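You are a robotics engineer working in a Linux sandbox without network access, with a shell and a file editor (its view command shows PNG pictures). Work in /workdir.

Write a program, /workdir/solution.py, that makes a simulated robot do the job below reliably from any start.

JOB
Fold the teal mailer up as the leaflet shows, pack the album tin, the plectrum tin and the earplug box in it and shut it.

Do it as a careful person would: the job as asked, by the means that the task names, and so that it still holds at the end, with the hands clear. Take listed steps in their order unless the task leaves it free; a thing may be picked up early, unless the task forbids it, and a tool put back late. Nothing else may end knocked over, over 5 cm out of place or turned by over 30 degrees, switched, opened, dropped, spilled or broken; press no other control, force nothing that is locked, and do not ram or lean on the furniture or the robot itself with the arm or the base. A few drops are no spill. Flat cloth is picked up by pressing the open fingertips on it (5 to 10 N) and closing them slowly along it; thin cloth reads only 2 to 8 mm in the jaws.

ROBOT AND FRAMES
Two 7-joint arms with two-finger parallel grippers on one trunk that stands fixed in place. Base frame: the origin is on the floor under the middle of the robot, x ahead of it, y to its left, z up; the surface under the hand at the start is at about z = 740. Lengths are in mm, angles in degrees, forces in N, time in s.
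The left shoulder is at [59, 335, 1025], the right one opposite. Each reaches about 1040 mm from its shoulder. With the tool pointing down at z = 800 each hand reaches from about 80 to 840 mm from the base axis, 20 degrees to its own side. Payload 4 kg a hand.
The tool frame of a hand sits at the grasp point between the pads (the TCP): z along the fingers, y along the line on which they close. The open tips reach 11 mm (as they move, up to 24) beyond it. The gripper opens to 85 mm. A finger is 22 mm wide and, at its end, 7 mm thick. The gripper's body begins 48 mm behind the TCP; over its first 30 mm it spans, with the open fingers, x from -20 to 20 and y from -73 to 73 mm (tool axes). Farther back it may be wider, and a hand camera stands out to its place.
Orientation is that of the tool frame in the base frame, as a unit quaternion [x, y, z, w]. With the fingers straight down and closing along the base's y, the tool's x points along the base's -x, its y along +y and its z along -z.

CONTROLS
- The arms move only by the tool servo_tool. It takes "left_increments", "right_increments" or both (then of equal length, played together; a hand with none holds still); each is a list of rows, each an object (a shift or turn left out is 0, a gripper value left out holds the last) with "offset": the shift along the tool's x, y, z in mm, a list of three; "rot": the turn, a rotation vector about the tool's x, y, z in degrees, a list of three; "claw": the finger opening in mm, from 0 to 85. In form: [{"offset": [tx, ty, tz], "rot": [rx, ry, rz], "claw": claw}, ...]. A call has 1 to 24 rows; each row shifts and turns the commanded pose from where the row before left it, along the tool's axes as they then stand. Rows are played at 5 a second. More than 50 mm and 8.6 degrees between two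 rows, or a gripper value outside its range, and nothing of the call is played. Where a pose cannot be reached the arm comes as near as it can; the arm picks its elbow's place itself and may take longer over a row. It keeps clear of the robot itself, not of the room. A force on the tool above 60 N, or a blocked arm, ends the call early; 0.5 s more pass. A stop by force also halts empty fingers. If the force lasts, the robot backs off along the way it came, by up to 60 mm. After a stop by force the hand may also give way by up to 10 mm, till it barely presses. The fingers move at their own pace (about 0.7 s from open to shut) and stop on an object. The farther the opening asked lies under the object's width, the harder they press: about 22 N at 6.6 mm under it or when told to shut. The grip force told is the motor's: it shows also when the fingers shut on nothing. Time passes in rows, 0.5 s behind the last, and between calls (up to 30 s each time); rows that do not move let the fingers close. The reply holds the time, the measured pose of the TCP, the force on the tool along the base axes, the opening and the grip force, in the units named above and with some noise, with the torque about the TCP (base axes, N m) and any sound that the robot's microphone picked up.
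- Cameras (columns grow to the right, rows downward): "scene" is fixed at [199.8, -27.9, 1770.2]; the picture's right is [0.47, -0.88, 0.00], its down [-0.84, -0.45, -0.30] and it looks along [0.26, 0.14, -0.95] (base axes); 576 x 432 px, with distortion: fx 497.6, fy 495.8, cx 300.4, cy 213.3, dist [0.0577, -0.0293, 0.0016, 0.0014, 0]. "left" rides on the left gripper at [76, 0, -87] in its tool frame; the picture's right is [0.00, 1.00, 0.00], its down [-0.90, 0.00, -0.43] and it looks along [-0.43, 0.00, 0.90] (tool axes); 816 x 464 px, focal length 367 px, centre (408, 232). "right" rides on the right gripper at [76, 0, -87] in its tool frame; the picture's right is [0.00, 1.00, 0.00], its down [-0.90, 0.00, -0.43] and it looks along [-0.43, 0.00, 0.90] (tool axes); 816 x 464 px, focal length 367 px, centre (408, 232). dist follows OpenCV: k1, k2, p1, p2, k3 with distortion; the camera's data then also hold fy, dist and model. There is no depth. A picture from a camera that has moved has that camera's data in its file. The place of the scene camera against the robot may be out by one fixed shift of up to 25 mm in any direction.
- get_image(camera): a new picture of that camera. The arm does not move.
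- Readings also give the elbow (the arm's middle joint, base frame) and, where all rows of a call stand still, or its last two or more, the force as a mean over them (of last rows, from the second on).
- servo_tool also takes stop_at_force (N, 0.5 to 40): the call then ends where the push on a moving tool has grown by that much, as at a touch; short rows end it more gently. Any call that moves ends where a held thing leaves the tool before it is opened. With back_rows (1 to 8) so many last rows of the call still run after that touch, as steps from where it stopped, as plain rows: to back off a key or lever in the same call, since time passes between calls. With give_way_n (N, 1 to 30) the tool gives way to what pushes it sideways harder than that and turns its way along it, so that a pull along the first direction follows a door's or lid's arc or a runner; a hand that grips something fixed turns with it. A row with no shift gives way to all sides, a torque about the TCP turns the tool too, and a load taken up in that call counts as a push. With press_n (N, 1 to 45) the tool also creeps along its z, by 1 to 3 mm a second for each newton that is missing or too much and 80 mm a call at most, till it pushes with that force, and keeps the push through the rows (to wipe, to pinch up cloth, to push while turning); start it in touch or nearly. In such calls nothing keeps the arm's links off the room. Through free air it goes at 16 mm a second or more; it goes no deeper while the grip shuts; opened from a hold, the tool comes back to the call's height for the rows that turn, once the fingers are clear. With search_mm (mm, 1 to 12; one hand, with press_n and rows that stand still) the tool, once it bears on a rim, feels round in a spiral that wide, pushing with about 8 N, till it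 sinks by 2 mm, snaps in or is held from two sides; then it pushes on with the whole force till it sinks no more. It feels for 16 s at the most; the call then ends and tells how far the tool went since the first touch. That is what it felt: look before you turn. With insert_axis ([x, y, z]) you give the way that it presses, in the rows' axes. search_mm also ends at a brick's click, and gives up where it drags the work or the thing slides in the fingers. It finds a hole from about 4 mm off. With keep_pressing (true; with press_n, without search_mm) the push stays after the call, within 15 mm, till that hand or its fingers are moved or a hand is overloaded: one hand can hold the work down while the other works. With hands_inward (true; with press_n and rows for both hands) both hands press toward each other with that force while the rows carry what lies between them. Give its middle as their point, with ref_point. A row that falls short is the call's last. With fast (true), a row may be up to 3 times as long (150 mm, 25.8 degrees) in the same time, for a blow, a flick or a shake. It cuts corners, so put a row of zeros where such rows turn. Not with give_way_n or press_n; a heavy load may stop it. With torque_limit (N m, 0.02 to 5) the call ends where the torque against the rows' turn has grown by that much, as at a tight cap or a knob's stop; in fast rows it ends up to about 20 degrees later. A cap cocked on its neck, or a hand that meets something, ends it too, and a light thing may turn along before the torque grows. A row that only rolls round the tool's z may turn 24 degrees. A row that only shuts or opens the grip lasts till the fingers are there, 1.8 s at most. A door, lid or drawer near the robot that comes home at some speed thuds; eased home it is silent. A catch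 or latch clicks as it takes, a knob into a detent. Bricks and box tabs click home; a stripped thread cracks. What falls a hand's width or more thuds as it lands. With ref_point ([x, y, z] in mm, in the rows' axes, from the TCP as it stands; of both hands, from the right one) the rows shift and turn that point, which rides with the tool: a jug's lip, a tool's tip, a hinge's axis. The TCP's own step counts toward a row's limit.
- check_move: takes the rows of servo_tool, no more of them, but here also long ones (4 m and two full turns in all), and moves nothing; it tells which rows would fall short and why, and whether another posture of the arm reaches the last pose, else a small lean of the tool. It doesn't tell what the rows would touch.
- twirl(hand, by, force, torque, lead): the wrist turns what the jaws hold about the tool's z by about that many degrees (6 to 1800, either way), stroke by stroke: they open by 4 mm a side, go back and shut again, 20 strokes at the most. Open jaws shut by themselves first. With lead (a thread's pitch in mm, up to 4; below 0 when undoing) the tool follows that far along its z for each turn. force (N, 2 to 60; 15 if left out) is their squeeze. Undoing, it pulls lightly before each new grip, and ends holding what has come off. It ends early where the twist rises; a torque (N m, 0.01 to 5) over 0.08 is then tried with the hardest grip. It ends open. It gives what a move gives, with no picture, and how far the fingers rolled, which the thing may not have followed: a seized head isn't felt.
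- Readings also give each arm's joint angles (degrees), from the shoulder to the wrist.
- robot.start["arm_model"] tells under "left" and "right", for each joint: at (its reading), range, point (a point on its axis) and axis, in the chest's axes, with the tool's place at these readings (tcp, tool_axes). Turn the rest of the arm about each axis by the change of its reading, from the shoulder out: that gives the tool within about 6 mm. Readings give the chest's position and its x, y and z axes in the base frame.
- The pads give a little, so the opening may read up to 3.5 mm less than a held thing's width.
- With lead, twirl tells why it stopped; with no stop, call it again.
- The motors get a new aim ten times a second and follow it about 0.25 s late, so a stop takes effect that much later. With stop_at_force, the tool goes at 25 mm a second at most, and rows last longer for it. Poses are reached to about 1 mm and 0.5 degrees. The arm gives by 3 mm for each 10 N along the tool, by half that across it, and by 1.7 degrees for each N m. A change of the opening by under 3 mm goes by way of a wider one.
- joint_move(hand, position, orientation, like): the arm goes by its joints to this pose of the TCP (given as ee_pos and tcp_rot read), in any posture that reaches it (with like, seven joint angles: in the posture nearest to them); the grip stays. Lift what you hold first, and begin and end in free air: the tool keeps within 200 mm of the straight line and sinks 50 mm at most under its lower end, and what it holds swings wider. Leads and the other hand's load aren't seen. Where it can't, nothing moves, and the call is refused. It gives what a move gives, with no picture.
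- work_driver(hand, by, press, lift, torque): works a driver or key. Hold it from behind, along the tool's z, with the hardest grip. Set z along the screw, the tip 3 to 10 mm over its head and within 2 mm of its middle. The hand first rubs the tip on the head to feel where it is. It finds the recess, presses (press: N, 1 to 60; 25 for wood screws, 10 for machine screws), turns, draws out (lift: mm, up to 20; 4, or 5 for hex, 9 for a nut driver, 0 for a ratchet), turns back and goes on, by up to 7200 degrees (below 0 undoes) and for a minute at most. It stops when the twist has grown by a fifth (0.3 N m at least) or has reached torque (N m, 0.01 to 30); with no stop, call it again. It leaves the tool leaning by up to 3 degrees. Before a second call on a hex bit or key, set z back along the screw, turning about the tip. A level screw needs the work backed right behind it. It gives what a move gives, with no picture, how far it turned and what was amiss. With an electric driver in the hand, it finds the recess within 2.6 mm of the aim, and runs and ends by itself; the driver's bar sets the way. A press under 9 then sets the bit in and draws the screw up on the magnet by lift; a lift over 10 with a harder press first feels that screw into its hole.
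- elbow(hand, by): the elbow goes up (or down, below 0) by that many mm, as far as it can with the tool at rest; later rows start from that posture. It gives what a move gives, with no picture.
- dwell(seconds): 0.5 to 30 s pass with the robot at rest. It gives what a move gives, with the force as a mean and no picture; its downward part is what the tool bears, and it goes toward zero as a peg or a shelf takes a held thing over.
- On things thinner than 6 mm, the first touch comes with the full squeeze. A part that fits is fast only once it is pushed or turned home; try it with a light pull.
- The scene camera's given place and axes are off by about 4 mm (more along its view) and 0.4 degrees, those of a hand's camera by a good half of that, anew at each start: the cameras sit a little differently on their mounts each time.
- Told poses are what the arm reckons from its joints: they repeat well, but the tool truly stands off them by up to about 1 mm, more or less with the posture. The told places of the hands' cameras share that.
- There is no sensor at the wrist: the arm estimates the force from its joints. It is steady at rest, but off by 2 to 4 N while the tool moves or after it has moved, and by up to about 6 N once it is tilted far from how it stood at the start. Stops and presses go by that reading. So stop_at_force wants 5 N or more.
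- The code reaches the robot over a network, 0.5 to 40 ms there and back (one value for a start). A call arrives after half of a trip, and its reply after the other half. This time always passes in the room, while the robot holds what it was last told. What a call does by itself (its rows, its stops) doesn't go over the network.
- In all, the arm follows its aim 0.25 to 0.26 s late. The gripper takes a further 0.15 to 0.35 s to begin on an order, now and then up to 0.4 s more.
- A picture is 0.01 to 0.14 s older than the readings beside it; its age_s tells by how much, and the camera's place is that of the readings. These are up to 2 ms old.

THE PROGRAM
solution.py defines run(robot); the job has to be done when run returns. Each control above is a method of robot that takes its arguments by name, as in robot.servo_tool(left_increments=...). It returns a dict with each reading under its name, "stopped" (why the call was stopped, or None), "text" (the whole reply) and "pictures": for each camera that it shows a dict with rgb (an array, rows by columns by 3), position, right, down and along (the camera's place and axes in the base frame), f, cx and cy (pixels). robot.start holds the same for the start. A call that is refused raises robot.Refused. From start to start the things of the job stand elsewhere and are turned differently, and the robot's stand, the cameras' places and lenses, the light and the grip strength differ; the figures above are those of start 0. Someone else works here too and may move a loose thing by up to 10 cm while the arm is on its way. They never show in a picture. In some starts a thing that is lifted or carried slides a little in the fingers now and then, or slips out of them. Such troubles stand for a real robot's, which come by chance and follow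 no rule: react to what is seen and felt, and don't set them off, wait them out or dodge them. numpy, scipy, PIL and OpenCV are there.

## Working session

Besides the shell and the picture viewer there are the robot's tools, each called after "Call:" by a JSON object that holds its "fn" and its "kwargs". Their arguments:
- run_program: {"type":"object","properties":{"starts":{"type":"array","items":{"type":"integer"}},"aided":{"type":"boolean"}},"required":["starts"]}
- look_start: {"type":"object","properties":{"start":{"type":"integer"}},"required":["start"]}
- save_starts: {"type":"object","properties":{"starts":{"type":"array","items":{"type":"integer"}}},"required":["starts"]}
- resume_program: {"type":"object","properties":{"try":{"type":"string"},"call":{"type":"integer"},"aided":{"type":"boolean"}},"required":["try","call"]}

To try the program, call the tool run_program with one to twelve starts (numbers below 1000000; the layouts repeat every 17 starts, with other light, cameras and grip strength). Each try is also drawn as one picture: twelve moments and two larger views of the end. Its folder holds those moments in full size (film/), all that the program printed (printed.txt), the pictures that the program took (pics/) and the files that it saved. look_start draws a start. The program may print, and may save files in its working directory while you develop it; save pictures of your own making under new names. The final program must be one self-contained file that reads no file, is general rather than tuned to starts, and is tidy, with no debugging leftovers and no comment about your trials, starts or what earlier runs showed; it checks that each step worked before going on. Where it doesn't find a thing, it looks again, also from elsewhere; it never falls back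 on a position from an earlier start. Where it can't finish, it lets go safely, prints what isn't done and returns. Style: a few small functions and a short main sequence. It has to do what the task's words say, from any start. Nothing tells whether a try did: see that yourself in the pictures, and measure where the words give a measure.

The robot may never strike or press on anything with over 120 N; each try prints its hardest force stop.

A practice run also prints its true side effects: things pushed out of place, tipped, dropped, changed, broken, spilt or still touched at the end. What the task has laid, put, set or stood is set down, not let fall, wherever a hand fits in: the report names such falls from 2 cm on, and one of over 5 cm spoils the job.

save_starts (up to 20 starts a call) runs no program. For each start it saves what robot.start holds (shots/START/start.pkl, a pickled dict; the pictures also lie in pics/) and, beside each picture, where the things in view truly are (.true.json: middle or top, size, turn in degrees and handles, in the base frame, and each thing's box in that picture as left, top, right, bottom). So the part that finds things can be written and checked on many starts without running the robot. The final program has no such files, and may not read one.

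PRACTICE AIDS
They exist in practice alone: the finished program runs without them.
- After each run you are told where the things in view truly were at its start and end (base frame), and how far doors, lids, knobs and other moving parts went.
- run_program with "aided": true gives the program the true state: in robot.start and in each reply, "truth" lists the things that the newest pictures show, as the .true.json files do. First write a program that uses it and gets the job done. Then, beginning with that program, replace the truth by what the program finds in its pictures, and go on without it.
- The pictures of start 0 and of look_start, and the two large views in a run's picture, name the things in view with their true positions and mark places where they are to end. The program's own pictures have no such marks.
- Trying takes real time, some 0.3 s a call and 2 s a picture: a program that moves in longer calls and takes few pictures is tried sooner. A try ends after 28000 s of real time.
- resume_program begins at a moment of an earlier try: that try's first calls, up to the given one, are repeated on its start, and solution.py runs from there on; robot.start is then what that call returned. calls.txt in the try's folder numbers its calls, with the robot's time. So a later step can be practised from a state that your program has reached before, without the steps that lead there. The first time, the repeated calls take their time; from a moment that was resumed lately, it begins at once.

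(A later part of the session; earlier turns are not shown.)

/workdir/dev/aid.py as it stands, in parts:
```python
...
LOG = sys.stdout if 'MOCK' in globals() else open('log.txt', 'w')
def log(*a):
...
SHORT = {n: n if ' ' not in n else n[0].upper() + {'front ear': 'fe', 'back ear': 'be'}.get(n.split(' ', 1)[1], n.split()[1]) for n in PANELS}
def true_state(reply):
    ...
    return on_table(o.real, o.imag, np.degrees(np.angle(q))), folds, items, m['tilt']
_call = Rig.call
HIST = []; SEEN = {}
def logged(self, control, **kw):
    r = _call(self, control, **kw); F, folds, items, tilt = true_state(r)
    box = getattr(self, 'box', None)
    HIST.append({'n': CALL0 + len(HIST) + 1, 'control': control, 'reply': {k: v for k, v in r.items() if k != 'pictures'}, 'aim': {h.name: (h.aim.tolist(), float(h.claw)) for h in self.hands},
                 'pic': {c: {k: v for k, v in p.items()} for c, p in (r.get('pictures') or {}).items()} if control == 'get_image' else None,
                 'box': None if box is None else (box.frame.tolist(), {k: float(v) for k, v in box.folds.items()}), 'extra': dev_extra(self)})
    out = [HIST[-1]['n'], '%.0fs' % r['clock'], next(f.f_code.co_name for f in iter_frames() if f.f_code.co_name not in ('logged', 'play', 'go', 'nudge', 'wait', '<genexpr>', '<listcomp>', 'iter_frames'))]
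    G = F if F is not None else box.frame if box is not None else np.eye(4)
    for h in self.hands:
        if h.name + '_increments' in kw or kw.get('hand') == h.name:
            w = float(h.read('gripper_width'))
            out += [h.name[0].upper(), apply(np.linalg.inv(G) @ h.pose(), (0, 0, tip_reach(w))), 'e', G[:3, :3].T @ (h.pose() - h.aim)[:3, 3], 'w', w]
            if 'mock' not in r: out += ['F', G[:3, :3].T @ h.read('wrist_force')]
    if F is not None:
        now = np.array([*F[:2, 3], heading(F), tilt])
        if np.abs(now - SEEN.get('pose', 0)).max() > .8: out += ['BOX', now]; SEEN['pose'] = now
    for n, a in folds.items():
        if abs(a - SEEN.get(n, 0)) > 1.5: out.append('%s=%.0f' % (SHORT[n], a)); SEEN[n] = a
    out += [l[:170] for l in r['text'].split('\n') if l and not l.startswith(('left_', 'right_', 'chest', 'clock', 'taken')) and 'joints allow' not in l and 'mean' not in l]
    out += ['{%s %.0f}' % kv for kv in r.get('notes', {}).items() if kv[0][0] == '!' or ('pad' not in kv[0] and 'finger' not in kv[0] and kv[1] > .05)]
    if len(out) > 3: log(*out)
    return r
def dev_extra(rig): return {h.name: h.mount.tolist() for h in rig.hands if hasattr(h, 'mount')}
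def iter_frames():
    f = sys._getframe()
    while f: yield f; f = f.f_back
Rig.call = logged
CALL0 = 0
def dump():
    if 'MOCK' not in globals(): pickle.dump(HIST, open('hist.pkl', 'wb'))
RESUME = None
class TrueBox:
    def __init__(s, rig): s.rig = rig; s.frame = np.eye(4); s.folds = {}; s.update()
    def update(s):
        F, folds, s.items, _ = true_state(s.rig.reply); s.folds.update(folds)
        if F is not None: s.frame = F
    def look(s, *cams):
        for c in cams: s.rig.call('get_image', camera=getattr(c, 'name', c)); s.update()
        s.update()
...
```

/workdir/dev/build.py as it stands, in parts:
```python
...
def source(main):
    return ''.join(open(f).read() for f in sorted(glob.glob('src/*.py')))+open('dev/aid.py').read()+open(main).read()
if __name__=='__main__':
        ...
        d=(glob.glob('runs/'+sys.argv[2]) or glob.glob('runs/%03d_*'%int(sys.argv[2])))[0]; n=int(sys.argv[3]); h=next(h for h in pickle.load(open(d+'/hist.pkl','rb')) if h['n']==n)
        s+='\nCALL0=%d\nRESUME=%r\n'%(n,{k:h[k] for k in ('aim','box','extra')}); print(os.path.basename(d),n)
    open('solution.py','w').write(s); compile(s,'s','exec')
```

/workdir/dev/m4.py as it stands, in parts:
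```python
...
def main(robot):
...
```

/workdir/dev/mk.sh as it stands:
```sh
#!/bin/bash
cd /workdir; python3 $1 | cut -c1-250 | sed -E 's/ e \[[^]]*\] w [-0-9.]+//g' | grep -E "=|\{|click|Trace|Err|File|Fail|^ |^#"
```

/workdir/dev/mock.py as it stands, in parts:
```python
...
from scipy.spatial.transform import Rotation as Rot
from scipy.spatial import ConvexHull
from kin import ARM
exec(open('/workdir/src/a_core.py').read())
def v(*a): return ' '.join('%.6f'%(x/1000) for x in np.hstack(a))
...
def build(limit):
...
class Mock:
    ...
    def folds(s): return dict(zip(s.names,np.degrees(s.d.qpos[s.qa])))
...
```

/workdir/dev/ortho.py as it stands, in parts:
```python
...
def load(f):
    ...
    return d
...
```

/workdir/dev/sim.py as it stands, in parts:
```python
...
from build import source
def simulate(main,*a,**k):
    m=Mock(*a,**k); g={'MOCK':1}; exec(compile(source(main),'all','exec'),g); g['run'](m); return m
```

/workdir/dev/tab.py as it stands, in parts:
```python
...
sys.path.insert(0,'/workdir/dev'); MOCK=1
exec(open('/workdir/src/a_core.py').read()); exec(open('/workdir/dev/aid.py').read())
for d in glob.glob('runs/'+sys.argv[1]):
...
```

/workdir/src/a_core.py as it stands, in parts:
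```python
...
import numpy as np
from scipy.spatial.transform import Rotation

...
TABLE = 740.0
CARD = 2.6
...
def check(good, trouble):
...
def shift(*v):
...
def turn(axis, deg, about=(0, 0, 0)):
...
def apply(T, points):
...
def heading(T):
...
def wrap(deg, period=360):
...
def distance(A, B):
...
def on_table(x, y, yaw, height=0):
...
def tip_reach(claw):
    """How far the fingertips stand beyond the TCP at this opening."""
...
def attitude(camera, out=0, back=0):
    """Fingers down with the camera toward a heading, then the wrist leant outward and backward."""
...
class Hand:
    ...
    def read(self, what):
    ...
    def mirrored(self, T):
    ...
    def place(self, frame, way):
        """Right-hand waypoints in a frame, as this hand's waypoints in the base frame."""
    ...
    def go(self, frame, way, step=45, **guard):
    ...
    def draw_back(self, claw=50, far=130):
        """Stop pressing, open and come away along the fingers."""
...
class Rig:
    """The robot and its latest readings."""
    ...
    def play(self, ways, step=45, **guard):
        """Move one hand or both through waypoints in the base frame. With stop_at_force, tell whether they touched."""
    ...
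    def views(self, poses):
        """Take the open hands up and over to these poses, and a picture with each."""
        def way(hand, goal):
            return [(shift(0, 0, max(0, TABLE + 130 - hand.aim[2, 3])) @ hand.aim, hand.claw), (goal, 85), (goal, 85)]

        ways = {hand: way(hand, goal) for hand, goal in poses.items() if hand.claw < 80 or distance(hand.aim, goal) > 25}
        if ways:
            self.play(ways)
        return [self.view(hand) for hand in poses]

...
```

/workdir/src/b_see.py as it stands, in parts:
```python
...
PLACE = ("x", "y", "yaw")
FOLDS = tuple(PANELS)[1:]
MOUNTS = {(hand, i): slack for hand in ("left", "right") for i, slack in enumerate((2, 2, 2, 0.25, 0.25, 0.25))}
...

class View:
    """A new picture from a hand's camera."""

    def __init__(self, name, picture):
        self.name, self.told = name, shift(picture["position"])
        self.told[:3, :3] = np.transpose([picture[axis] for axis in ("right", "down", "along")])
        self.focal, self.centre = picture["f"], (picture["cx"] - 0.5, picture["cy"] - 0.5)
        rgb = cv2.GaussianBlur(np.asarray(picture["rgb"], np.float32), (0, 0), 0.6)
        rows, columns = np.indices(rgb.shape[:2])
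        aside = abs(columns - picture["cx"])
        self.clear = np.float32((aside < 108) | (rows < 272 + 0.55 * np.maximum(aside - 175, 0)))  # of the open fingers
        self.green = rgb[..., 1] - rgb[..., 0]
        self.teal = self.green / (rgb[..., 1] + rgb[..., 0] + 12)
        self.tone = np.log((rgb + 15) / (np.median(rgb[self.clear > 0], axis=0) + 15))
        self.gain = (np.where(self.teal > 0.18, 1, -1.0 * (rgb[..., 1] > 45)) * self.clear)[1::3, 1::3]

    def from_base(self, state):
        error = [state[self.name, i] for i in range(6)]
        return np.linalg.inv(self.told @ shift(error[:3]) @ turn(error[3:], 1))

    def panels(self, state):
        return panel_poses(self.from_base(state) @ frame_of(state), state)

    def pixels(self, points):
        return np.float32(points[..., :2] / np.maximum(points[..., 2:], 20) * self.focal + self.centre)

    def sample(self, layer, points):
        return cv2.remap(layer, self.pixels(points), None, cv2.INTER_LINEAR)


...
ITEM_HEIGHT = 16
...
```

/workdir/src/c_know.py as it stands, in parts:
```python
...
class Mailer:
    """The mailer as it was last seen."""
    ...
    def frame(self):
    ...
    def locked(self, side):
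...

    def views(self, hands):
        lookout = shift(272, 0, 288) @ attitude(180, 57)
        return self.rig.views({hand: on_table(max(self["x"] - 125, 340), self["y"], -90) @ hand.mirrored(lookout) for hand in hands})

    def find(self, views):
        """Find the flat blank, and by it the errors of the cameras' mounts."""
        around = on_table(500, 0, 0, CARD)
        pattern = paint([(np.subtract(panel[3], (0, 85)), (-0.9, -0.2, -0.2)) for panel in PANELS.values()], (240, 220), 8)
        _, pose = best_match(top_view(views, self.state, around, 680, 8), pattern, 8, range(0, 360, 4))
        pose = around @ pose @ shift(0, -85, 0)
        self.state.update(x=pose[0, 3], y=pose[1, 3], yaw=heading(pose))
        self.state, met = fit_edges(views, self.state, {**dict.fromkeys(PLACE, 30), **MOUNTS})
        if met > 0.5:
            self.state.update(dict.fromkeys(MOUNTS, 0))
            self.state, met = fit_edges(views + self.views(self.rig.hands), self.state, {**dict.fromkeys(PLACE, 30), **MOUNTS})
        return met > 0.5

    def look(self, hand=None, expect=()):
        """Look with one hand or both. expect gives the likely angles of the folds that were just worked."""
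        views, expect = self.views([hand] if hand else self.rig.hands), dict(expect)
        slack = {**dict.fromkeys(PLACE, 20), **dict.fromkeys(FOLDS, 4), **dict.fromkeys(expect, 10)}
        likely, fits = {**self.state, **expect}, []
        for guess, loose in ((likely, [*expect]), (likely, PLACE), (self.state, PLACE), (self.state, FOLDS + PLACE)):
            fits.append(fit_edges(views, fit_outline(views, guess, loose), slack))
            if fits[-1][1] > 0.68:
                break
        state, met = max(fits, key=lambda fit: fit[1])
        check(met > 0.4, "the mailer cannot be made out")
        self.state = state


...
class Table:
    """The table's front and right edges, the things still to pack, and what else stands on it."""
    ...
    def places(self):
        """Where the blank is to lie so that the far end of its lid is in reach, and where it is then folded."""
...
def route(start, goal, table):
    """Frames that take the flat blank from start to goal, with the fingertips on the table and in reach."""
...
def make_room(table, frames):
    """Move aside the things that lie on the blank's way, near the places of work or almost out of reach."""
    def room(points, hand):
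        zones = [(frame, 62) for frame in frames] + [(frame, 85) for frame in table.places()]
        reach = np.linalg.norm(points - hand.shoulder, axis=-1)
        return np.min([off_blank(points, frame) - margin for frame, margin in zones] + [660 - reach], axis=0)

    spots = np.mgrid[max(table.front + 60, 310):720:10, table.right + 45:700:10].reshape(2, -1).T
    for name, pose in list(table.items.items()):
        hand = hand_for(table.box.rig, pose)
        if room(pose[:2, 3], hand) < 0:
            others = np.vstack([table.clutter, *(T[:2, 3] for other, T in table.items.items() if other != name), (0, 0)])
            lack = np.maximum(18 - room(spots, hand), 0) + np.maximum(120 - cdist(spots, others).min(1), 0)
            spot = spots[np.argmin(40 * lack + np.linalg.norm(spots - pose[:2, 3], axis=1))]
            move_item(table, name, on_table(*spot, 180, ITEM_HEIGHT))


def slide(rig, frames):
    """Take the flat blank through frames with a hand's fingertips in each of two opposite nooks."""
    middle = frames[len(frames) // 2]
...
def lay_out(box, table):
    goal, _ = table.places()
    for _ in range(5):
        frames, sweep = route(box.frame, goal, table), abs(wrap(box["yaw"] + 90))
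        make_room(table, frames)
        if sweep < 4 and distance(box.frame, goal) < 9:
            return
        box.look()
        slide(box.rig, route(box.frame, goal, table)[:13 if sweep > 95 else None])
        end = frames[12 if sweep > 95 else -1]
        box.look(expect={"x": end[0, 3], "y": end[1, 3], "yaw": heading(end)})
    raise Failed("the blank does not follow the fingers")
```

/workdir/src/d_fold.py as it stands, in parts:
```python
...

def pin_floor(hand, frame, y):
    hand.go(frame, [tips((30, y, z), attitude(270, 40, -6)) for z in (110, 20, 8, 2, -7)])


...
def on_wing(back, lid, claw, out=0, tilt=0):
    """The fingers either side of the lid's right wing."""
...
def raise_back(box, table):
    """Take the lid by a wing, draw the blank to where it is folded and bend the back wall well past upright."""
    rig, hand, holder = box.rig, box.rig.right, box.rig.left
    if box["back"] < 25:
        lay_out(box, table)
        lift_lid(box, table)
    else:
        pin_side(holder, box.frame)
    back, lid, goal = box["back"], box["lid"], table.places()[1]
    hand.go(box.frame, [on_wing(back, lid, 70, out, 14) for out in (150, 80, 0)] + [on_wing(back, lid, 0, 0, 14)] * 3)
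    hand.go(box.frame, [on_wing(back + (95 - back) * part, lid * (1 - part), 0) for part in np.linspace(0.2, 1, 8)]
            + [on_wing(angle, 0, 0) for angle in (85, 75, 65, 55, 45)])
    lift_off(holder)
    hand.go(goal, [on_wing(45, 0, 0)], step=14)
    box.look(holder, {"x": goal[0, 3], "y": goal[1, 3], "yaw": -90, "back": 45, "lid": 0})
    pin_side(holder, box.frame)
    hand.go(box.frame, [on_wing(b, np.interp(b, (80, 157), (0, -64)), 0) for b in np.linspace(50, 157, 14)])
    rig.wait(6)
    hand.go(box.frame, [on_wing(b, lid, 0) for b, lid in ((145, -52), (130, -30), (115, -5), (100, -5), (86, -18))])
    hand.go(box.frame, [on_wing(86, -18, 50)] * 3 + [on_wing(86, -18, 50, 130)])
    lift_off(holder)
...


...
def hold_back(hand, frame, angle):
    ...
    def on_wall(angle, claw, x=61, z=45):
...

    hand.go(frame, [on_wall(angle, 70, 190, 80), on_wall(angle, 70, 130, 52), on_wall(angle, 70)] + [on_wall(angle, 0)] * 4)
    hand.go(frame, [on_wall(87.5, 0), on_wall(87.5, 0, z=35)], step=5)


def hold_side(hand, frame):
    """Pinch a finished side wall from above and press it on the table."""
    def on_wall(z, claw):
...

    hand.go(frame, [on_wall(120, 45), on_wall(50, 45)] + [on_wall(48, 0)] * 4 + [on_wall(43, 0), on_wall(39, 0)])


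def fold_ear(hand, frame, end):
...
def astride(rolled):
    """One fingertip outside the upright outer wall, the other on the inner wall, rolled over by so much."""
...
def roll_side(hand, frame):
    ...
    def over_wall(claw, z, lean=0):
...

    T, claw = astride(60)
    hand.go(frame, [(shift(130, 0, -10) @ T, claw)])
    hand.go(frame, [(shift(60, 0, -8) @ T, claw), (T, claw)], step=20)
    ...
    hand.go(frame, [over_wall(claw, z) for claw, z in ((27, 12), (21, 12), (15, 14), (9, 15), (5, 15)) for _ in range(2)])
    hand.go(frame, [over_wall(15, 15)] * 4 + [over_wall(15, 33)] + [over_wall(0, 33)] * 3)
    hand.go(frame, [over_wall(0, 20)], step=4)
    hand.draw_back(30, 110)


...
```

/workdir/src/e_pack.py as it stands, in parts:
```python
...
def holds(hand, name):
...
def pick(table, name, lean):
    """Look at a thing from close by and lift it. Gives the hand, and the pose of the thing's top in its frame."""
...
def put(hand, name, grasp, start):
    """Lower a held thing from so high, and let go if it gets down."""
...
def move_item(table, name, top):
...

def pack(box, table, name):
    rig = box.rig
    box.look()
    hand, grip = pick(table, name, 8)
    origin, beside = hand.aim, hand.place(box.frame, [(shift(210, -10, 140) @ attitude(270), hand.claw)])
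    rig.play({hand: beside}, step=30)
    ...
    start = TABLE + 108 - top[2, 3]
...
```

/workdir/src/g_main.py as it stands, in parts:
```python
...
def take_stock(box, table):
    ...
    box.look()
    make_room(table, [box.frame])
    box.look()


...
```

```bash
cd /workdir && python3 - <<'E'
def sub(f,*pairs):
    s=open(f).read()
    for a,b in zip(pairs[::2],pairs[1::2]):
        assert s.count(a)==1,(f,a,s.count(a)); s=s.replace(a,b)
    open(f,'w').write(s)
open('dev/sub.py','w').write('''def sub(f,*pairs):
    f='/workdir/'+f; s=open(f).read()
    for a,b in zip(pairs[::2],pairs[1::2]):
        assert s.count(a)==1,(f,a,s.count(a)); s=s.replace(a,b)
    open(f,'w').write(s)
def between(f,a,b,new):
    f='/workdir/'+f; s=open(f).read(); i=s.index(a); j=s.index(b,i) if b else len(s); open(f,'w').write(s[:i]+new+s[j:])
''')
exec(open('dev/sub.py').read())
sub('src/a_core.py','''        ways = {hand: way(hand, goal) for hand, goal in poses.items() if hand.claw < 80 or distance(hand.aim, goal) > 25}
''','''        ways = {hand: way(hand, goal) for hand, goal in poses.items()
                if hand.claw < 80 or abs((hand.aim - goal) * (200, 200, 200, 1)).max() > 20}
''','from scipy.spatial.transform','from scipy.spatial import ConvexHull\nfrom scipy.spatial.distance import cdist\nfrom scipy.spatial.transform')
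sub('src/c_know.py','''    def views(self, hands):
        lookout = shift(272, 0, 288) @ attitude(180, 57)
        return self.rig.views({hand: on_table(max(self["x"] - 125, 340), self["y"], -90) @ hand.mirrored(lookout) for hand in hands})
''','''    def views(self, hands, state):
        station = on_table(max(state["x"] - 125, 340), state["y"], -90)
        return self.rig.views({hand: station @ hand.mirrored(shift(272, 0, 288) @ attitude(180, 57)) for hand in hands})
''','''        self.state, met = fit_edges(views, self.state, {**dict.fromkeys(PLACE, 30), **MOUNTS})
        if met > 0.5:
            self.state.update(dict.fromkeys(MOUNTS, 0))
            self.state, met = fit_edges(views + self.views(self.rig.hands), self.state, {**dict.fromkeys(PLACE, 30), **MOUNTS})
        return met > 0.5
''','''        state, met = fit_edges(views, {**self.state, **place_of(pose)}, dict.fromkeys(PLACE, 30))
        if met > 0.2:
            self.state, met = fit_edges(views + self.views(self.rig.hands, state), state, {**dict.fromkeys(PLACE, 30), **MOUNTS})
        return met > 0.5
''','''        self.state.update(x=pose[0, 3], y=pose[1, 3], yaw=heading(pose))
''','','''        views, expect = self.views([hand] if hand else self.rig.hands), dict(expect)
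''','''        expect = dict(expect)
        likely, fits = {**self.state, **expect}, []
        views = self.views([hand] if hand else self.rig.hands, likely)
''','''        likely, fits = {**self.state, **expect}, []
        for guess''','''        for guess''','''        end = frames[12 if sweep > 95 else -1]
        box.look(expect={"x": end[0, 3], "y": end[1, 3], "yaw": heading(end)})
''','''        box.look(expect=place_of(frames[-1]))
''','''        slide(box.rig, route(box.frame, goal, table)[:13 if sweep > 95 else None])
''','''        frames = route(box.frame, goal, table)[:13 if sweep > 95 else None]
        slide(box.rig, frames)
''','''        frames, sweep = route(box.frame, goal, table), abs(wrap(box["yaw"] + 90))
        make_room(table, frames)
''','''        make_room(table, route(box.frame, goal, table))
        sweep = abs(wrap(box["yaw"] + 90))
''','''            return
        box.look()
''','''            return
''','''            move_item(table, name, on_table(*spot, 180, ITEM_HEIGHT))
''','''            move_item(table, name, on_table(*spot, 180, ITEM_HEIGHT))
            moved = True
    if moved:
        table.box.look()
''','''    spots = np.mgrid[max(table.front + 60, 310):720:10, table.right + 45:700:10].reshape(2, -1).T
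''','''    spots, moved = np.mgrid[max(table.front + 60, 310):720:10, table.right + 45:700:10].reshape(2, -1).T, False
''')
sub('src/b_see.py','''class View:
    """A new picture''','''def place_of(frame):
    return dict(zip(PLACE, (*frame[:2, 3], heading(frame))))


class View:
    """A picture''')
between('src/e_pack.py','def pack(',None,'''def seen_inside(box, hand, name, top):
    views = box.rig.views({hand: box.frame @ shift(0, -20, 170) @ attitude(270, 8)})
    score, seen = match_item(views, box.state, name, top, 120, 1.25, range(0, 360, 6), margin=-3)
    return score > 0.55 and np.all(abs(np.linalg.inv(box.frame) @ seen)[:2, 3] < (62, 40))


def pack(box, table, name):
    """Lay a thing on the floor of the mailer, or on those packed before it."""
    rig = box.rig
    hand, grip = pick(table, name, 8)
    top = box.frame @ shift(0, 2, CARD + ITEM_HEIGHT * (len(table.packed) + 1)) @ turn(Z, -90)
    depth = TABLE + 108 - top[2, 3]
    way = [(hand.aim, hand.claw), *hand.place(box.frame, [(shift(200, -15, 125) @ attitude(270), hand.claw)]),
           (shift(0, 0, depth) @ top @ np.linalg.inv(grip), hand.claw)]
    rig.play({hand: way[1:]}, step=30)
    inside = holds(hand, name) and put(hand, name, top @ np.linalg.inv(seen_grip(hand, box.state, name, grip)), depth)
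    if holds(hand, name):
        rig.play({hand: way[::-1]}, step=30)
        put(hand, name, shift(0, 0, -70) @ hand.aim, 70)
    check(seen_inside(box, hand, name, top) or inside, f"the {name} did not get into the mailer")
    table.packed.append(name)
    del table.items[name]
    box.look()
''')
between('src/d_fold.py','    hand.go(frame, [over_wall(15, 15)] * 4','    hand.draw_back(30','''    for _ in range(3):
        hand.rig.play({hand: [(hand.pose(), 15)] * 4})
        hand.go(frame, [over_wall(15, 33)] + [over_wall(0, 33)] * 3)
        hand.go(frame, [over_wall(0, 20)], step=4)
        if hand.rig.clicks > clicks:
            break
''')
sub('src/d_fold.py','''    T, claw = astride(60)
''','''    (T, claw), clicks = astride(60), hand.rig.clicks
''','''[on_wing(back, lid, 0, 0, 14)] * 3)
''','''[on_wing(back, lid, 0, 0, 14)] * 4)
    check(pinches(hand), "the fingers missed the lid's wing")
''','''def pin_floor(''','''def pinches(hand):
    return 1 < hand.read("gripper_width") < 14


def pin_floor(''','''z=35)], step=5)
''','''z=35)], step=5)
    check(pinches(hand), "the fingers missed the back wall")
''','''on_wall(39, 0)])
''','''on_wall(39, 0)])
    check(pinches(hand), "the fingers missed the side wall")
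''')
sub('src/f_shut.py','''        box.look()
        hold_side''','''        hold_side''')
sub('src/g_main.py','''    make_room(table, [box.frame])
    box.look()
''','''    if box["back"] > 25 and not box.locked("left"):
        make_room(table, [box.frame])
''')
between('dev/aid.py','_call = Rig.call',None,'''_call = Rig.call
HIST = []; SEEN = {}; TRUE = {'F': None, 'folds': {}, 'items': {}}; DEV = {}
def logged(self, control, **kw):
    r = _call(self, control, **kw); F, folds, items, tilt = true_state(r)
    TRUE['folds'].update(folds); TRUE['items'].update(items); TRUE['F'] = F if F is not None else TRUE['F']
    box, table = DEV.get('box'), DEV.get('table')
    if HIST and box is not None: HIST[-1].update(state={k: float(v) for k, v in box.state.items()}, table=pickle.dumps({k: v for k, v in vars(table).items() if k != 'box'}))
    HIST.append({'n': CALL0 + len(HIST) + 1, 'control': control, 'reply': {k: v for k, v in r.items() if k not in ('pictures', 'arm_model')}, 'aim': {h.name: (h.aim.tolist(), float(h.claw)) for h in self.hands}, 'camera': kw.get('camera'),
                 'where': [f.f_code.co_name for f in iter_frames() if f.f_code.co_name not in ('logged', 'play', 'go', 'wait', '<genexpr>', '<listcomp>', 'iter_frames', 'view', 'views', 'look_logged')][:3]})
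    out = [HIST[-1]['n'], '%.0fs' % r['clock'], HIST[-1]['where'][0]]
    G = F if F is not None else box.frame if box is not None else np.eye(4)
    for h in self.hands:
        if h.name + '_increments' in kw and out[2] not in ('look', 'search'):
            w = float(h.read('gripper_width'))
            out += [h.name[0].upper(), apply(np.linalg.inv(G) @ h.pose(), (0, 0, tip_reach(w))), 'e', G[:3, :3].T @ (h.pose() - h.aim)[:3, 3], 'w', w]
            if 'mock' not in r: out += ['F', G[:3, :3].T @ h.read('wrist_force')]
    if F is not None:
        now = np.array([*F[:2, 3], heading(F), tilt])
        if np.abs(now - SEEN.get('pose', 0)).max() > 1.2: out += ['BOX', now]; SEEN['pose'] = now
    for n, a in folds.items():
        if abs(a - SEEN.get(n, 0)) > 1.5: out.append('%s=%.0f' % (SHORT[n], a)); SEEN[n] = a
    for n, T in items.items():
        if n not in SEEN or distance(T, SEEN[n]) > 4: out += [n[:3], T[:3, 3] - TABLE * Z]; SEEN[n] = T
    out += ['!' + l[:170] for l in r['text'].split('\\n') if l and not l.startswith(('left_', 'right_', 'chest', 'clock', 'taken')) and 'joints allow' not in l and 'mean' not in l]
    out += ['{%s %.0f}' % kv for kv in r.get('notes', {}).items() if kv[0][0] == '!' or ('pad' not in kv[0] and 'finger' not in kv[0] and kv[1] > .05)]
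    if len(out) > 3: log(*out)
    return r
def iter_frames():
    f = sys._getframe()
    while f: yield f; f = f.f_back
Rig.call = logged
def truth_now():
    return {**TRUE['folds'], **(place_of(TRUE['F']) if TRUE['F'] is not None else {})}
_look, _fit_edges, _match_item, _table_init, _measure = Mailer.look, fit_edges, match_item, Table.__init__, Table.measure
METS = []
def fit_edges(*a):
    s, met = _fit_edges(*a); METS.append('%.2f' % met); return s, met
def look_logged(self, hand=None, expect=()):
    METS.clear()
    try: _look(self, hand, expect)
    finally:
        HIST[-1]['look'] = dict(expect), 1 if hand else 2
        t = truth_now(); err = {k: wrap(self[k] - t[k]) for k in t}
        log('  # met', *METS, 'place', np.array([self[k] for k in PLACE]), *['%s:%.0f' % (SHORT[k], self[k]) for k in dict.fromkeys([*dict(expect), 'front', 'back']) if k in FOLDS and abs(self[k]) > 3],
            *(['err', np.array([err.get(k, 99) for k in PLACE]), *['%s%+.1f' % (SHORT[k], e) for k, e in err.items() if k in FOLDS and abs(e) > (1 if k in ('front', 'back') else 3)]] if t else []))
Mailer.look = look_logged
def match_item(views, state, name, near, half, step, yaws, margin=10):
    score, pose = _match_item(views, state, name, near, half, step, yaws, margin)
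    T = TRUE['items'].get(name); DEV.setdefault('m', []).append((score, step, pose, None if T is None else np.array([*(pose - T)[:2, 3], wrap(heading(pose) - heading(T), 180)])))
    return score, pose
def told(f):
    def g(*a):
        DEV['m'] = []; r = f(*a); m = DEV['m']; name = next(x for x in a if isinstance(x, str))
        if m: b = max((x for x in m if x[1] == m[-1][1]), key=lambda x: x[0]); log('  #', f.__name__, name, 'first %.2f best %.2f' % (m[0][0], b[0]), b[2][:2, 3], 'err', b[3], *([r[0, 3], heading(turn(X, 90) @ r)] if f.__name__ == 'seen_grip' else []))
        return r
    return g
spot_item, seen_grip, seen_inside = map(told, (spot_item, seen_grip, seen_inside))
def measure(self, views):
    _measure(self, views); log('  # table', float(self.front), float(self.right), [p[:2, 3].round().tolist() for p in self.places()], 'mounts', np.array([self.box[k] for k in MOUNTS]), METS)
Table.measure = measure
def table_init(self, box):
    _table_init(self, box); DEV.update(box=box, table=self)
    if RESUME:
        for h in box.rig.hands: h.aim, h.claw = np.array(RESUME['aim'][h.name][0]), RESUME['aim'][h.name][1]
        box.state.update(RESUME['state']); vars(self).update(pickle.loads(RESUME['table']))
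Table.__init__ = table_init
CALL0 = 0; RESUME = None
_print = print
if 'MOCK' in globals():
    def View(*a): return None
    def _look(self, hand, expect): self.views([hand] if hand else self.rig.hands, {**self.state, **dict(expect)}); self.state.update(truth_now())
    Mailer.look = lambda self, hand=None, expect=(): _look(self, hand, expect)
    Mailer.find = lambda self, views: self.state.update(truth_now()) or self.views(self.rig.hands, self.state)
    def _measure(self, views):
        self.front, self.right = MOCK; self.clutter = np.vstack([np.mgrid[500:800:20, 170:600:20].reshape(2, -1).T, np.mgrid[120:380:20, 1020:1200:20].reshape(2, -1).T]) + MOCK
    def spot_item(views, state, name, *a): T = TRUE['items'][name]; return on_table(*T[:2, 3], heading(T), 16)
    def seen_grip(hand, state, name, grip): return grip
    def match_item(views, state, name, *a, **k): return 1, TRUE['items'][name]
else:
    def print(*a, **k):
        _print(*a, **k)
        if not k: _print('  # PRINT', *a, file=LOG, flush=True)
_run = run
def run(robot):
    import traceback
    try: main(robot) if 'main' in globals() else _run(robot)
    except Exception: log(traceback.format_exc()[-900:])
    if 'MOCK' not in globals(): pickle.dump(HIST, open('hist.pkl', 'wb'))
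def dev_start(robot):
    rig = Rig(robot); box = Mailer(rig); return rig, box, Table(box)
''')
sub('dev/build.py',"('aim','box','extra')","('aim','state','table')")
sub('dev/sim.py','def simulate(main,*a,**k):','def simulate(main,*a,corner=(265,-520),**k):',"{'MOCK':1}","{'MOCK':corner}")
open('dev/m0.py','w').write('')
E
cat > /tmp/t1.py <<'E'
import sys,json,glob,os; sys.path.insert(0,'/workdir/dev')
from sim import *
CORNER={0:(270,-400),1:(265,-520),2:(260,-410),3:(200,-450),4:(370,-450),5:(310,-300),6:(210,-400),7:(270,-425),8:(365,-440),9:(260,-410),10:(240,-470),11:(250,-305),12:(305,-410),13:(290,-350),14:(260,-290),15:(215,-440),16:(350,-450)}
k=int(os.environ.get('L',1)); d={}
for s in (k,k+17):
    for f in glob.glob(f'/workdir/shots/{s}/pics/*.true.json'):
        j=json.load(open(f)); d.update({t['name']:(*t['centre'][:2],t.get('yaw')) for t in (j if isinstance(j,list) else j['things'])})
m=simulate('dev/m0.py',*d['teal mailer'],corner=CORNER[k],items=[d[n] for n in ('album tin','plectrum tin','earplug box')])
import pickle; pickle.dump(m.film,open(f'/tmp/film{k}.pkl','wb'))
E
sed -i 's/click|Trace/click|Could|Not done|The mailer|Trace/' dev/mk.sh
(L=5 dev/mk.sh /tmp/t1.py > /tmp/l5.txt 2>&1 &) ; time L=16 dev/mk.sh /tmp/t1.py 2>&1 | cut -c1-170
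```

```text
Traceback (most recent call last):
  File "/tmp/t1.py", line 7, in <module>
    j=json.load(open(f)); d.update({t['name']:(*t['centre'][:2],t.get('yaw')) for t in (j if isinstance(j,list) else j['things'])})
                                                ~^^^^^^^^^^
KeyError: 'centre'
real	0m0.826s
user	0m0.493s
sys	0m0.090s
```

```bash
cd /workdir && sed -i "s/else j\['things'\])})/else j['things']) if 'centre' in t})/" /tmp/t1.py && (L=5 dev/mk.sh /tmp/t1.py > /tmp/l5.txt 2>&1 &) ; time L=16 dev/mk.sh /tmp/t1.py 2>&1 | cut -c1-170
```

```text
Traceback (most recent call last):
  File "all", line 1217, in run
  File "all", line 1096, in run
  File "all", line 1081, in take_stock
  File "all", line 539, in survey
  File "all", line 519, in search
  File "all", line 238, in views
  File "all", line 227, in view
KeyError: 'pictures'
real	0m1.149s
user	0m0.866s
sys	0m0.066s
```

```bash
cd /workdir && wc -l src/*.py; sed -i "s/    def View(\*a): return None/    Rig.view = lambda *a: None/" dev/aid.py && (L=5 dev/mk.sh /tmp/t1.py > /tmp/l5.txt 2>&1 &) ; time L=16 dev/mk.sh /tmp/t1.py 2>&1 | cut -c1-170
```

```text
  253 src/a_core.py
  205 src/b_see.py
  185 src/c_know.py
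  230 src/d_fold.py
  102 src/e_pack.py
   89 src/f_shut.py
   39 src/g_main.py
 1103 total
  # table 350.0 -450.0 [[392.0, -50.0], [515.0, 0.0]] mounts [0.0 0.0 0.0 0.0 0.0 0.0 0.0 0.0 0.0 0.0 0.0 0.0] []
37 77s pry R [-1.0 307.8 7.7] lid=3 flap=3
38 79s lift_panel R [-0.6 65.9 222.5] back=69 lid=29 flap=4
39 81s lift_lid R [0.1 255.8 198.3] back=27 lid=9 flap=-0
42 89s raise_back R [83.2 158.5 66.7] Rwing=14 {r.linka>right wing 0}
43 94s raise_back R [83.5 141.9 88.3] back=44 lid=1 Rwing=0
44 95s lift_off L [-29.2 -17.2 63.0] BOX [396.5 -49.7 -94.0 1.1] back=39 lid=5
47 103s pin_side L [-179.3 0.0 11.6] Linner=2
48 107s raise_back R [85.5 -4.6 88.9] BOX [507.7 -0.2 -91.7 1.1] back=142 lid=-48 Rbe=-7 Lbe=-7 Lwall=-4
49 113s raise_back BOX [504.7 0.0 -92.5 0.5] back=139 lid=-46 Rbe=-4 Rwing=-2 Lbe=-4 Lwall=-2
50 115s raise_back R [79.9 89.0 120.6] BOX [504.0 0.5 -92.8 2.5] back=74 lid=-6 Rbe=-0 Lbe=-0 Lwall=-4 Ltop=2 Linner=4
51 117s raise_back R [205.0 111.5 163.5] BOX [504.0 -0.1 -92.8 0.0] back=80 lid=-9 Rwing=1 Lwall=-0 Ltop=-1 Linner=1
57 131s pry R [0.7 -137.8 7.4] front=11
58 133s lift_panel R [-0.1 -91.5 50.0] front=69
59 135s raise_front R [-0.4 -142.3 13.5] front=30
62 143s raise_front R [-0.3 -20.4 31.3] BOX [505.7 0.3 -92.2 0.0] front=147 Rfe=-12 Lfe=-12
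64 151s raise_front R [-1.5 -136.3 98.3] front=86 Rfe=-1 Lfe=-1
68 160s hold_back L [-60.9 56.0 44.7] back=87
69 165s fold_ear R [55.0 -25.5 15.9] BOX [505.4 1.7 -92.9 0.0] front=82 Rfe=143
71 170s fold_ear R [162.4 -16.1 45.5] front=86 Rfe=82
73 177s fold_ear R [53.6 26.1 15.5] Rbe=149
75 183s fold_ear R [161.9 15.7 45.5] Rbe=85
78 190s pry R [247.5 1.6 7.8] BOX [506.6 3.8 -92.3 0.0] Rtop=5 Rinner=5
79 193s lift_panel R [102.7 1.0 132.9] front=85 Rfe=87 Rbe=87 Rwall=75 Rtop=16 Rinner=11
80 195s raise_side R [39.6 0.6 67.3] Rfe=89 Rwall=87 Rtop=75 Rinner=33
82 199s raise_side R [235.5 1.5 173.5] front=86 Rfe=82 Rbe=85 Rwall=46 Rtop=38 Rinner=13
84 205s set_upright R [45.4 -66.3 56.2] BOX [506.6 2.6 -92.0 0.4] front=90 Rfe=86 Rtop=42 Rinner=15 {r.backbox>tabr-28 1} {r.linkb>right inner 1}
85 207s set_upright {r.linkb>right inner 1}
86 208s set_upright R [143.9 -89.4 56.0] front=86 Rfe=82 Rtop=38 Rinner=13 {r.linkb>right inner 1} {r.backbox>tabr-28 1}
88 215s set_upright R [45.6 -64.2 56.3] front=91 back=89 Rfe=87 Rwall=44 Rtop=44 Rinner=16 {r.backbox>tabr-28 0} {r.linkb>right inner 1}
89 216s set_upright {r.linkb>right inner 1}
90 218s set_upright R [144.6 -88.6 56.0] front=86 Rfe=82 Rwall=46 Rtop=38 Rinner=13 {r.linkb>right inner 1} {r.backbox>tabr-28 1}
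91 221s _look R [266.9 -115.5 282.2] back=87
92 225s set_upright R [45.6 -62.4 56.5] BOX [507.0 1.4 -91.7 2.4] front=92 back=90 Rfe=88 Rwall=43 Rtop=44 Rinner=17 {r.backbox>tabr-28 1} {r.linkb>right inner 1}
93 226s set_upright {r.backbox>tabr-28 1} {r.linkb>right inner 1}
94 227s set_upright R [144.8 -89.0 56.0] BOX [506.6 1.6 -92.0 0.0] front=86 back=87 Rfe=82 Rwall=46 Rtop=38 Rinner=13 {r.backbox>tabr-28 1} {r.linkb>right inner 0}
97 236s roll_side R [74.8 -9.8 66.2] Rfe=89 Rbe=89 Rwall=87 Rtop=48 Rinner=17
98 239s roll_side R [68.3 -9.4 13.2] Rwall=90 Rtop=105 Rinner=52 {r.linkb>right wall 3}
99 241s roll_side R [80.2 -9.2 14.6] Rtop=90 Rinner=91 !click  {r.linkb>right wall 3}
104 249s draw_back L [-189.6 57.2 68.8] back=79
107 262s fold_ear L [-55.4 -25.9 15.9] BOX [505.0 -0.1 -91.7 0.0] front=81 Lfe=143
108 266s fold_ear front=78
109 268s fold_ear L [-161.9 -16.7 45.5] BOX [505.7 1.5 -92.1 0.0] front=86 Lfe=81
111 275s fold_ear L [-55.7 24.1 16.0] BOX [508.7 -1.0 -92.7 0.0] Lbe=138
112 279s fold_ear BOX [509.9 0.5 -92.8 0.0] back=77 {l.folla>left front ear 1} {l.knucklea>left front ear 0}
113 280s fold_ear L [-161.8 15.5 45.5] BOX [507.6 1.5 -92.1 0.0] back=80 Lbe=79 {l.folla>left front ear 1}
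115 286s set_upright L [-65.6 67.0 45.0] BOX [505.8 1.6 -91.5 0.1] back=91
117 289s set_upright L [-165.0 85.0 45.0] BOX [508.7 1.5 -92.1 0.0] back=80
119 294s set_upright L [-65.6 67.1 45.0] BOX [505.3 1.4 -91.1 0.4] back=91
121 297s set_upright L [-165.0 85.2 45.0] BOX [509.2 1.5 -92.1 0.4] back=80
123 302s set_upright L [-65.4 67.1 45.0] BOX [504.2 1.1 -90.2 0.8] back=91
125 305s set_upright L [-165.0 85.3 45.0] BOX [509.7 1.5 -92.1 0.7] back=80
126 308s _look L [-258.2 -135.1 282.2] {r.linka>front 0}
127 311s pry L [-248.3 -1.9 0.5] BOX [510.5 -2.0 -92.1 1.0] {r.linka>front 0}
128 313s pry L [-247.4 0.3 7.7] BOX [510.1 -4.4 -92.3 1.0] Ltop=5 Linner=4 {r.linka>front 0}
129 315s lift_panel L [-101.2 -0.4 132.6] BOX [510.6 0.5 -92.1 1.0] back=79 Lfe=87 Lbe=86 Lwall=77 Ltop=14 Linner=8 {r.linka>front 0}
130 317s raise_side L [-37.2 -1.2 67.3] Lfe=89 Lbe=89 Lwall=89 Ltop=74 Linner=33 {r.linka>front 0} {!near l.camera r.backbox 6}
131 319s raise_side {r.linka>front 0} {!near l.camera r.backbox 6}
132 322s raise_side L [-233.7 -1.1 173.5] front=84 back=80 Lfe=81 Lbe=79 Lwall=47 Ltop=37 Linner=13 {r.linka>front 0} {!near l.camera r.backbox 6}
133 324s _look L [-258.3 -136.2 282.2] {r.linka>front 0}
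134 328s set_upright L [-41.4 -81.6 56.2] BOX [522.0 -1.7 -97.6 1.7] front=81 Ltop=41 Linner=15 {r.linka>front 1} {l.backbox>left inner 4} {l.backbox>tabl-28 5}
135 329s set_upright {r.linka>front 1} {l.backbox>tabl-28 3} {l.backbox>left inner 0}
136 330s set_upright L [-144.9 -89.8 56.0] BOX [512.9 1.4 -92.1 1.6] Ltop=37 Linner=13 {r.linka>front 1} {l.backbox>tabl-28 3} {l.backbox>left inner 0}
137 334s _look L [-258.2 -136.5 282.2] {r.linka>front 1}
138 337s set_upright L [-40.9 -79.9 56.2] BOX [524.3 -1.6 -98.0 2.2] front=79 Ltop=42 Linner=15 {r.linka>front 1} {l.backbox>tabl-28 5} {l.backbox>left inner 3}
139 339s set_upright {r.linka>front 1} {l.backbox>tabl-28 3} {l.backbox>left inner 1}
140 340s set_upright L [-145.0 -89.5 56.0] BOX [514.6 1.3 -92.1 1.9] Ltop=37 Linner=13 {r.linka>front 1} {l.backbox>tabl-28 3} {l.backbox>left inner 0}
141 344s _look L [-258.1 -136.5 282.2] {r.linka>front 1}
142 347s set_upright L [-41.2 -78.5 56.2] BOX [527.0 -2.6 -98.7 2.4] front=77 Ltop=42 Linner=15 {r.linka>front 1} {l.backbox>tabl-28 5} {l.backbox>left inner 3}
143 349s set_upright {r.linka>front 1} {l.backbox>tabl-28 3} {l.backbox>left inner 1}
144 350s set_upright L [-145.0 -89.9 56.0] BOX [516.6 1.2 -92.1 2.2] Ltop=37 Linner=13 {r.linka>front 1} {l.backbox>tabl-28 3} {l.backbox>left inner 0}
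145 353s _look L [-258.2 -136.7 282.2] {r.linka>front 1}
146 356s roll_side L [-203.2 -10.0 55.9] {r.linka>front 2}
147 358s roll_side L [-75.9 -11.8 66.5] BOX [518.9 -0.3 -92.2 1.3] Lfe=88 Lbe=88 Lwall=86 Ltop=51 Linner=19 {r.linka>front 2}
148 361s roll_side L [-69.2 -13.0 13.3] BOX [520.3 0.4 -92.1 1.1] Lfe=92 Lwall=90 Ltop=91 Linner=67 {r.linka>front 3} {l.linka>left wall 4}
149 364s roll_side L [-80.3 -12.1 14.8] Lfe=89 Linner=91 !click  {r.linka>front 3} {l.linka>left wall 6}
150 365s roll_side L [-80.4 -11.2 14.9] BOX [518.3 1.1 -92.1 1.8] {r.linka>front 3}
151 366s roll_side L [-80.0 -11.0 32.4] {r.linka>front 5}
152 368s roll_side L [-81.0 -12.9 26.7] {r.linka>front 1}
153 370s draw_back L [-80.7 -13.2 137.5] {r.linka>front 4}
154 372s draw_back R [79.9 -78.2 164.0] BOX [518.9 1.0 -92.2 0.0] {r.linka>front 3}
156 379s pick L [-331.2 -81.4 183.1] front=84
190 446s crease_flap L [-37.6 99.9 208.7] back=84 flap=-3 alb [513.6 2.5 10.6] ple [514.0 2.0 26.6] ear [513.7 1.3 42.5]
191 451s crease_flap L [-37.6 34.6 172.6] back=78 lid=10 flap=96 {!lim left j7 171}
193 457s crease_flap L [-173.1 45.4 199.9] back=81 lid=-1 flap=50 ple [508.0 3.3 26.6] ear [507.1 1.8 42.6]
194 459s _look L [-258.1 -135.6 282.2] front=86
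195 464s fold_wing L [-54.3 44.6 110.4] BOX [520.7 -1.2 -92.6 1.7] back=90 lid=0 Lwing=124 ple [505.7 0.4 29.1] ear [504.2 -2.9 45.0]
196 466s fold_wing L [-42.1 51.5 109.5] BOX [520.3 -2.9 -92.8 1.0] lid=-8 Lwing=154
197 470s fold_wing Lwing=156
198 472s fold_wing L [-157.0 52.6 109.0] BOX [520.6 0.9 -92.2 0.0] back=81 lid=-1 Lwing=89 ple [503.4 2.7 26.6] ear [502.7 0.0 42.5]
202 488s fold_wing R [47.0 44.8 110.5] BOX [521.0 1.6 -91.6 1.8] back=89 Rwing=134 Lbe=90 ear [502.8 3.6 45.1]
203 489s fold_wing R [38.9 51.4 109.4] lid=-8 Rwing=155
205 495s fold_wing R [156.8 53.6 109.0] BOX [520.2 0.9 -92.2 0.0] back=81 lid=-1 Rwing=89 alb [508.5 -0.2 10.6] ple [498.5 1.7 26.6] ear [499.2 0.6 42.6]
209 507s shut_lid R [0.0 87.1 215.7] flap=53
210 512s shut_lid R [0.1 -52.5 91.6] BOX [551.0 -0.1 -92.2 0.0] back=91 lid=72 alb [539.6 -1.6 10.6] ple [529.2 0.3 26.6] ear [530.8 -1.0 42.6]
211 514s shut_lid R [0.1 -67.4 88.2] BOX [551.0 -0.1 -92.2 1.3] lid=77 flap=51
212 515s shut_lid R [0.1 -68.7 73.9] BOX [550.9 -0.1 -92.2 0.0] front=91 lid=88 flap=42
213 523s shut_lid flap=40
214 524s shut_lid R [0.1 -69.7 97.1] front=89 lid=73 flap=51
215 528s shut_lid R [150.1 -30.1 265.9] back=87 lid=51
Could not shut the lid: the lid does not stay shut.
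224 549s shut_lid R [0.0 -58.6 87.9] BOX [572.2 -1.0 -92.2 1.5] back=91 lid=76 alb [560.2 -2.4 11.7] ple [549.5 -0.9 27.4] ear [550.3 -2.4 43.4]
225 550s shut_lid R [-0.0 -60.9 73.9] BOX [571.1 -0.9 -92.2 0.0] front=91 lid=88 flap=42
226 558s shut_lid flap=41
227 560s shut_lid R [-0.1 -59.5 97.0] front=89 lid=71 flap=51
228 564s shut_lid R [150.0 -20.1 265.9] back=86 lid=52
Could not shut the lid: the lid does not stay shut.
237 585s shut_lid R [-0.1 -58.1 87.9] BOX [591.5 -1.7 -92.0 0.0] back=91 lid=75 alb [579.8 -3.1 10.6] ple [569.3 -1.8 26.6] ear [570.7 -3.4 42.6]
238 586s shut_lid R [-0.1 -61.3 73.9] front=91 lid=88 flap=42
239 594s shut_lid flap=41
240 595s shut_lid R [-0.1 -60.1 97.0] front=89 lid=71 flap=51
241 600s shut_lid R [150.0 -20.9 265.9] back=87 lid=52
Could not shut the lid: the lid does not stay shut.
250 620s shut_lid R [-0.0 -58.4 87.9] BOX [612.5 -2.4 -92.0 0.2] back=91 lid=75 alb [600.7 -3.9 10.7] ple [590.0 -2.7 26.7] ear [591.5 -4.0 42.7]
251 622s shut_lid R [-0.0 -61.6 73.9] front=91 lid=88 flap=42
252 630s shut_lid flap=41
253 631s shut_lid R [-0.1 -60.4 97.0] front=89 lid=71 flap=51
254 635s shut_lid R [150.0 -21.0 265.9] back=87 lid=52
Could not shut the lid: the lid does not stay shut.
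Not done: shut the lid.
real	1m50.979s
user	1m47.016s
sys	0m0.104s
```

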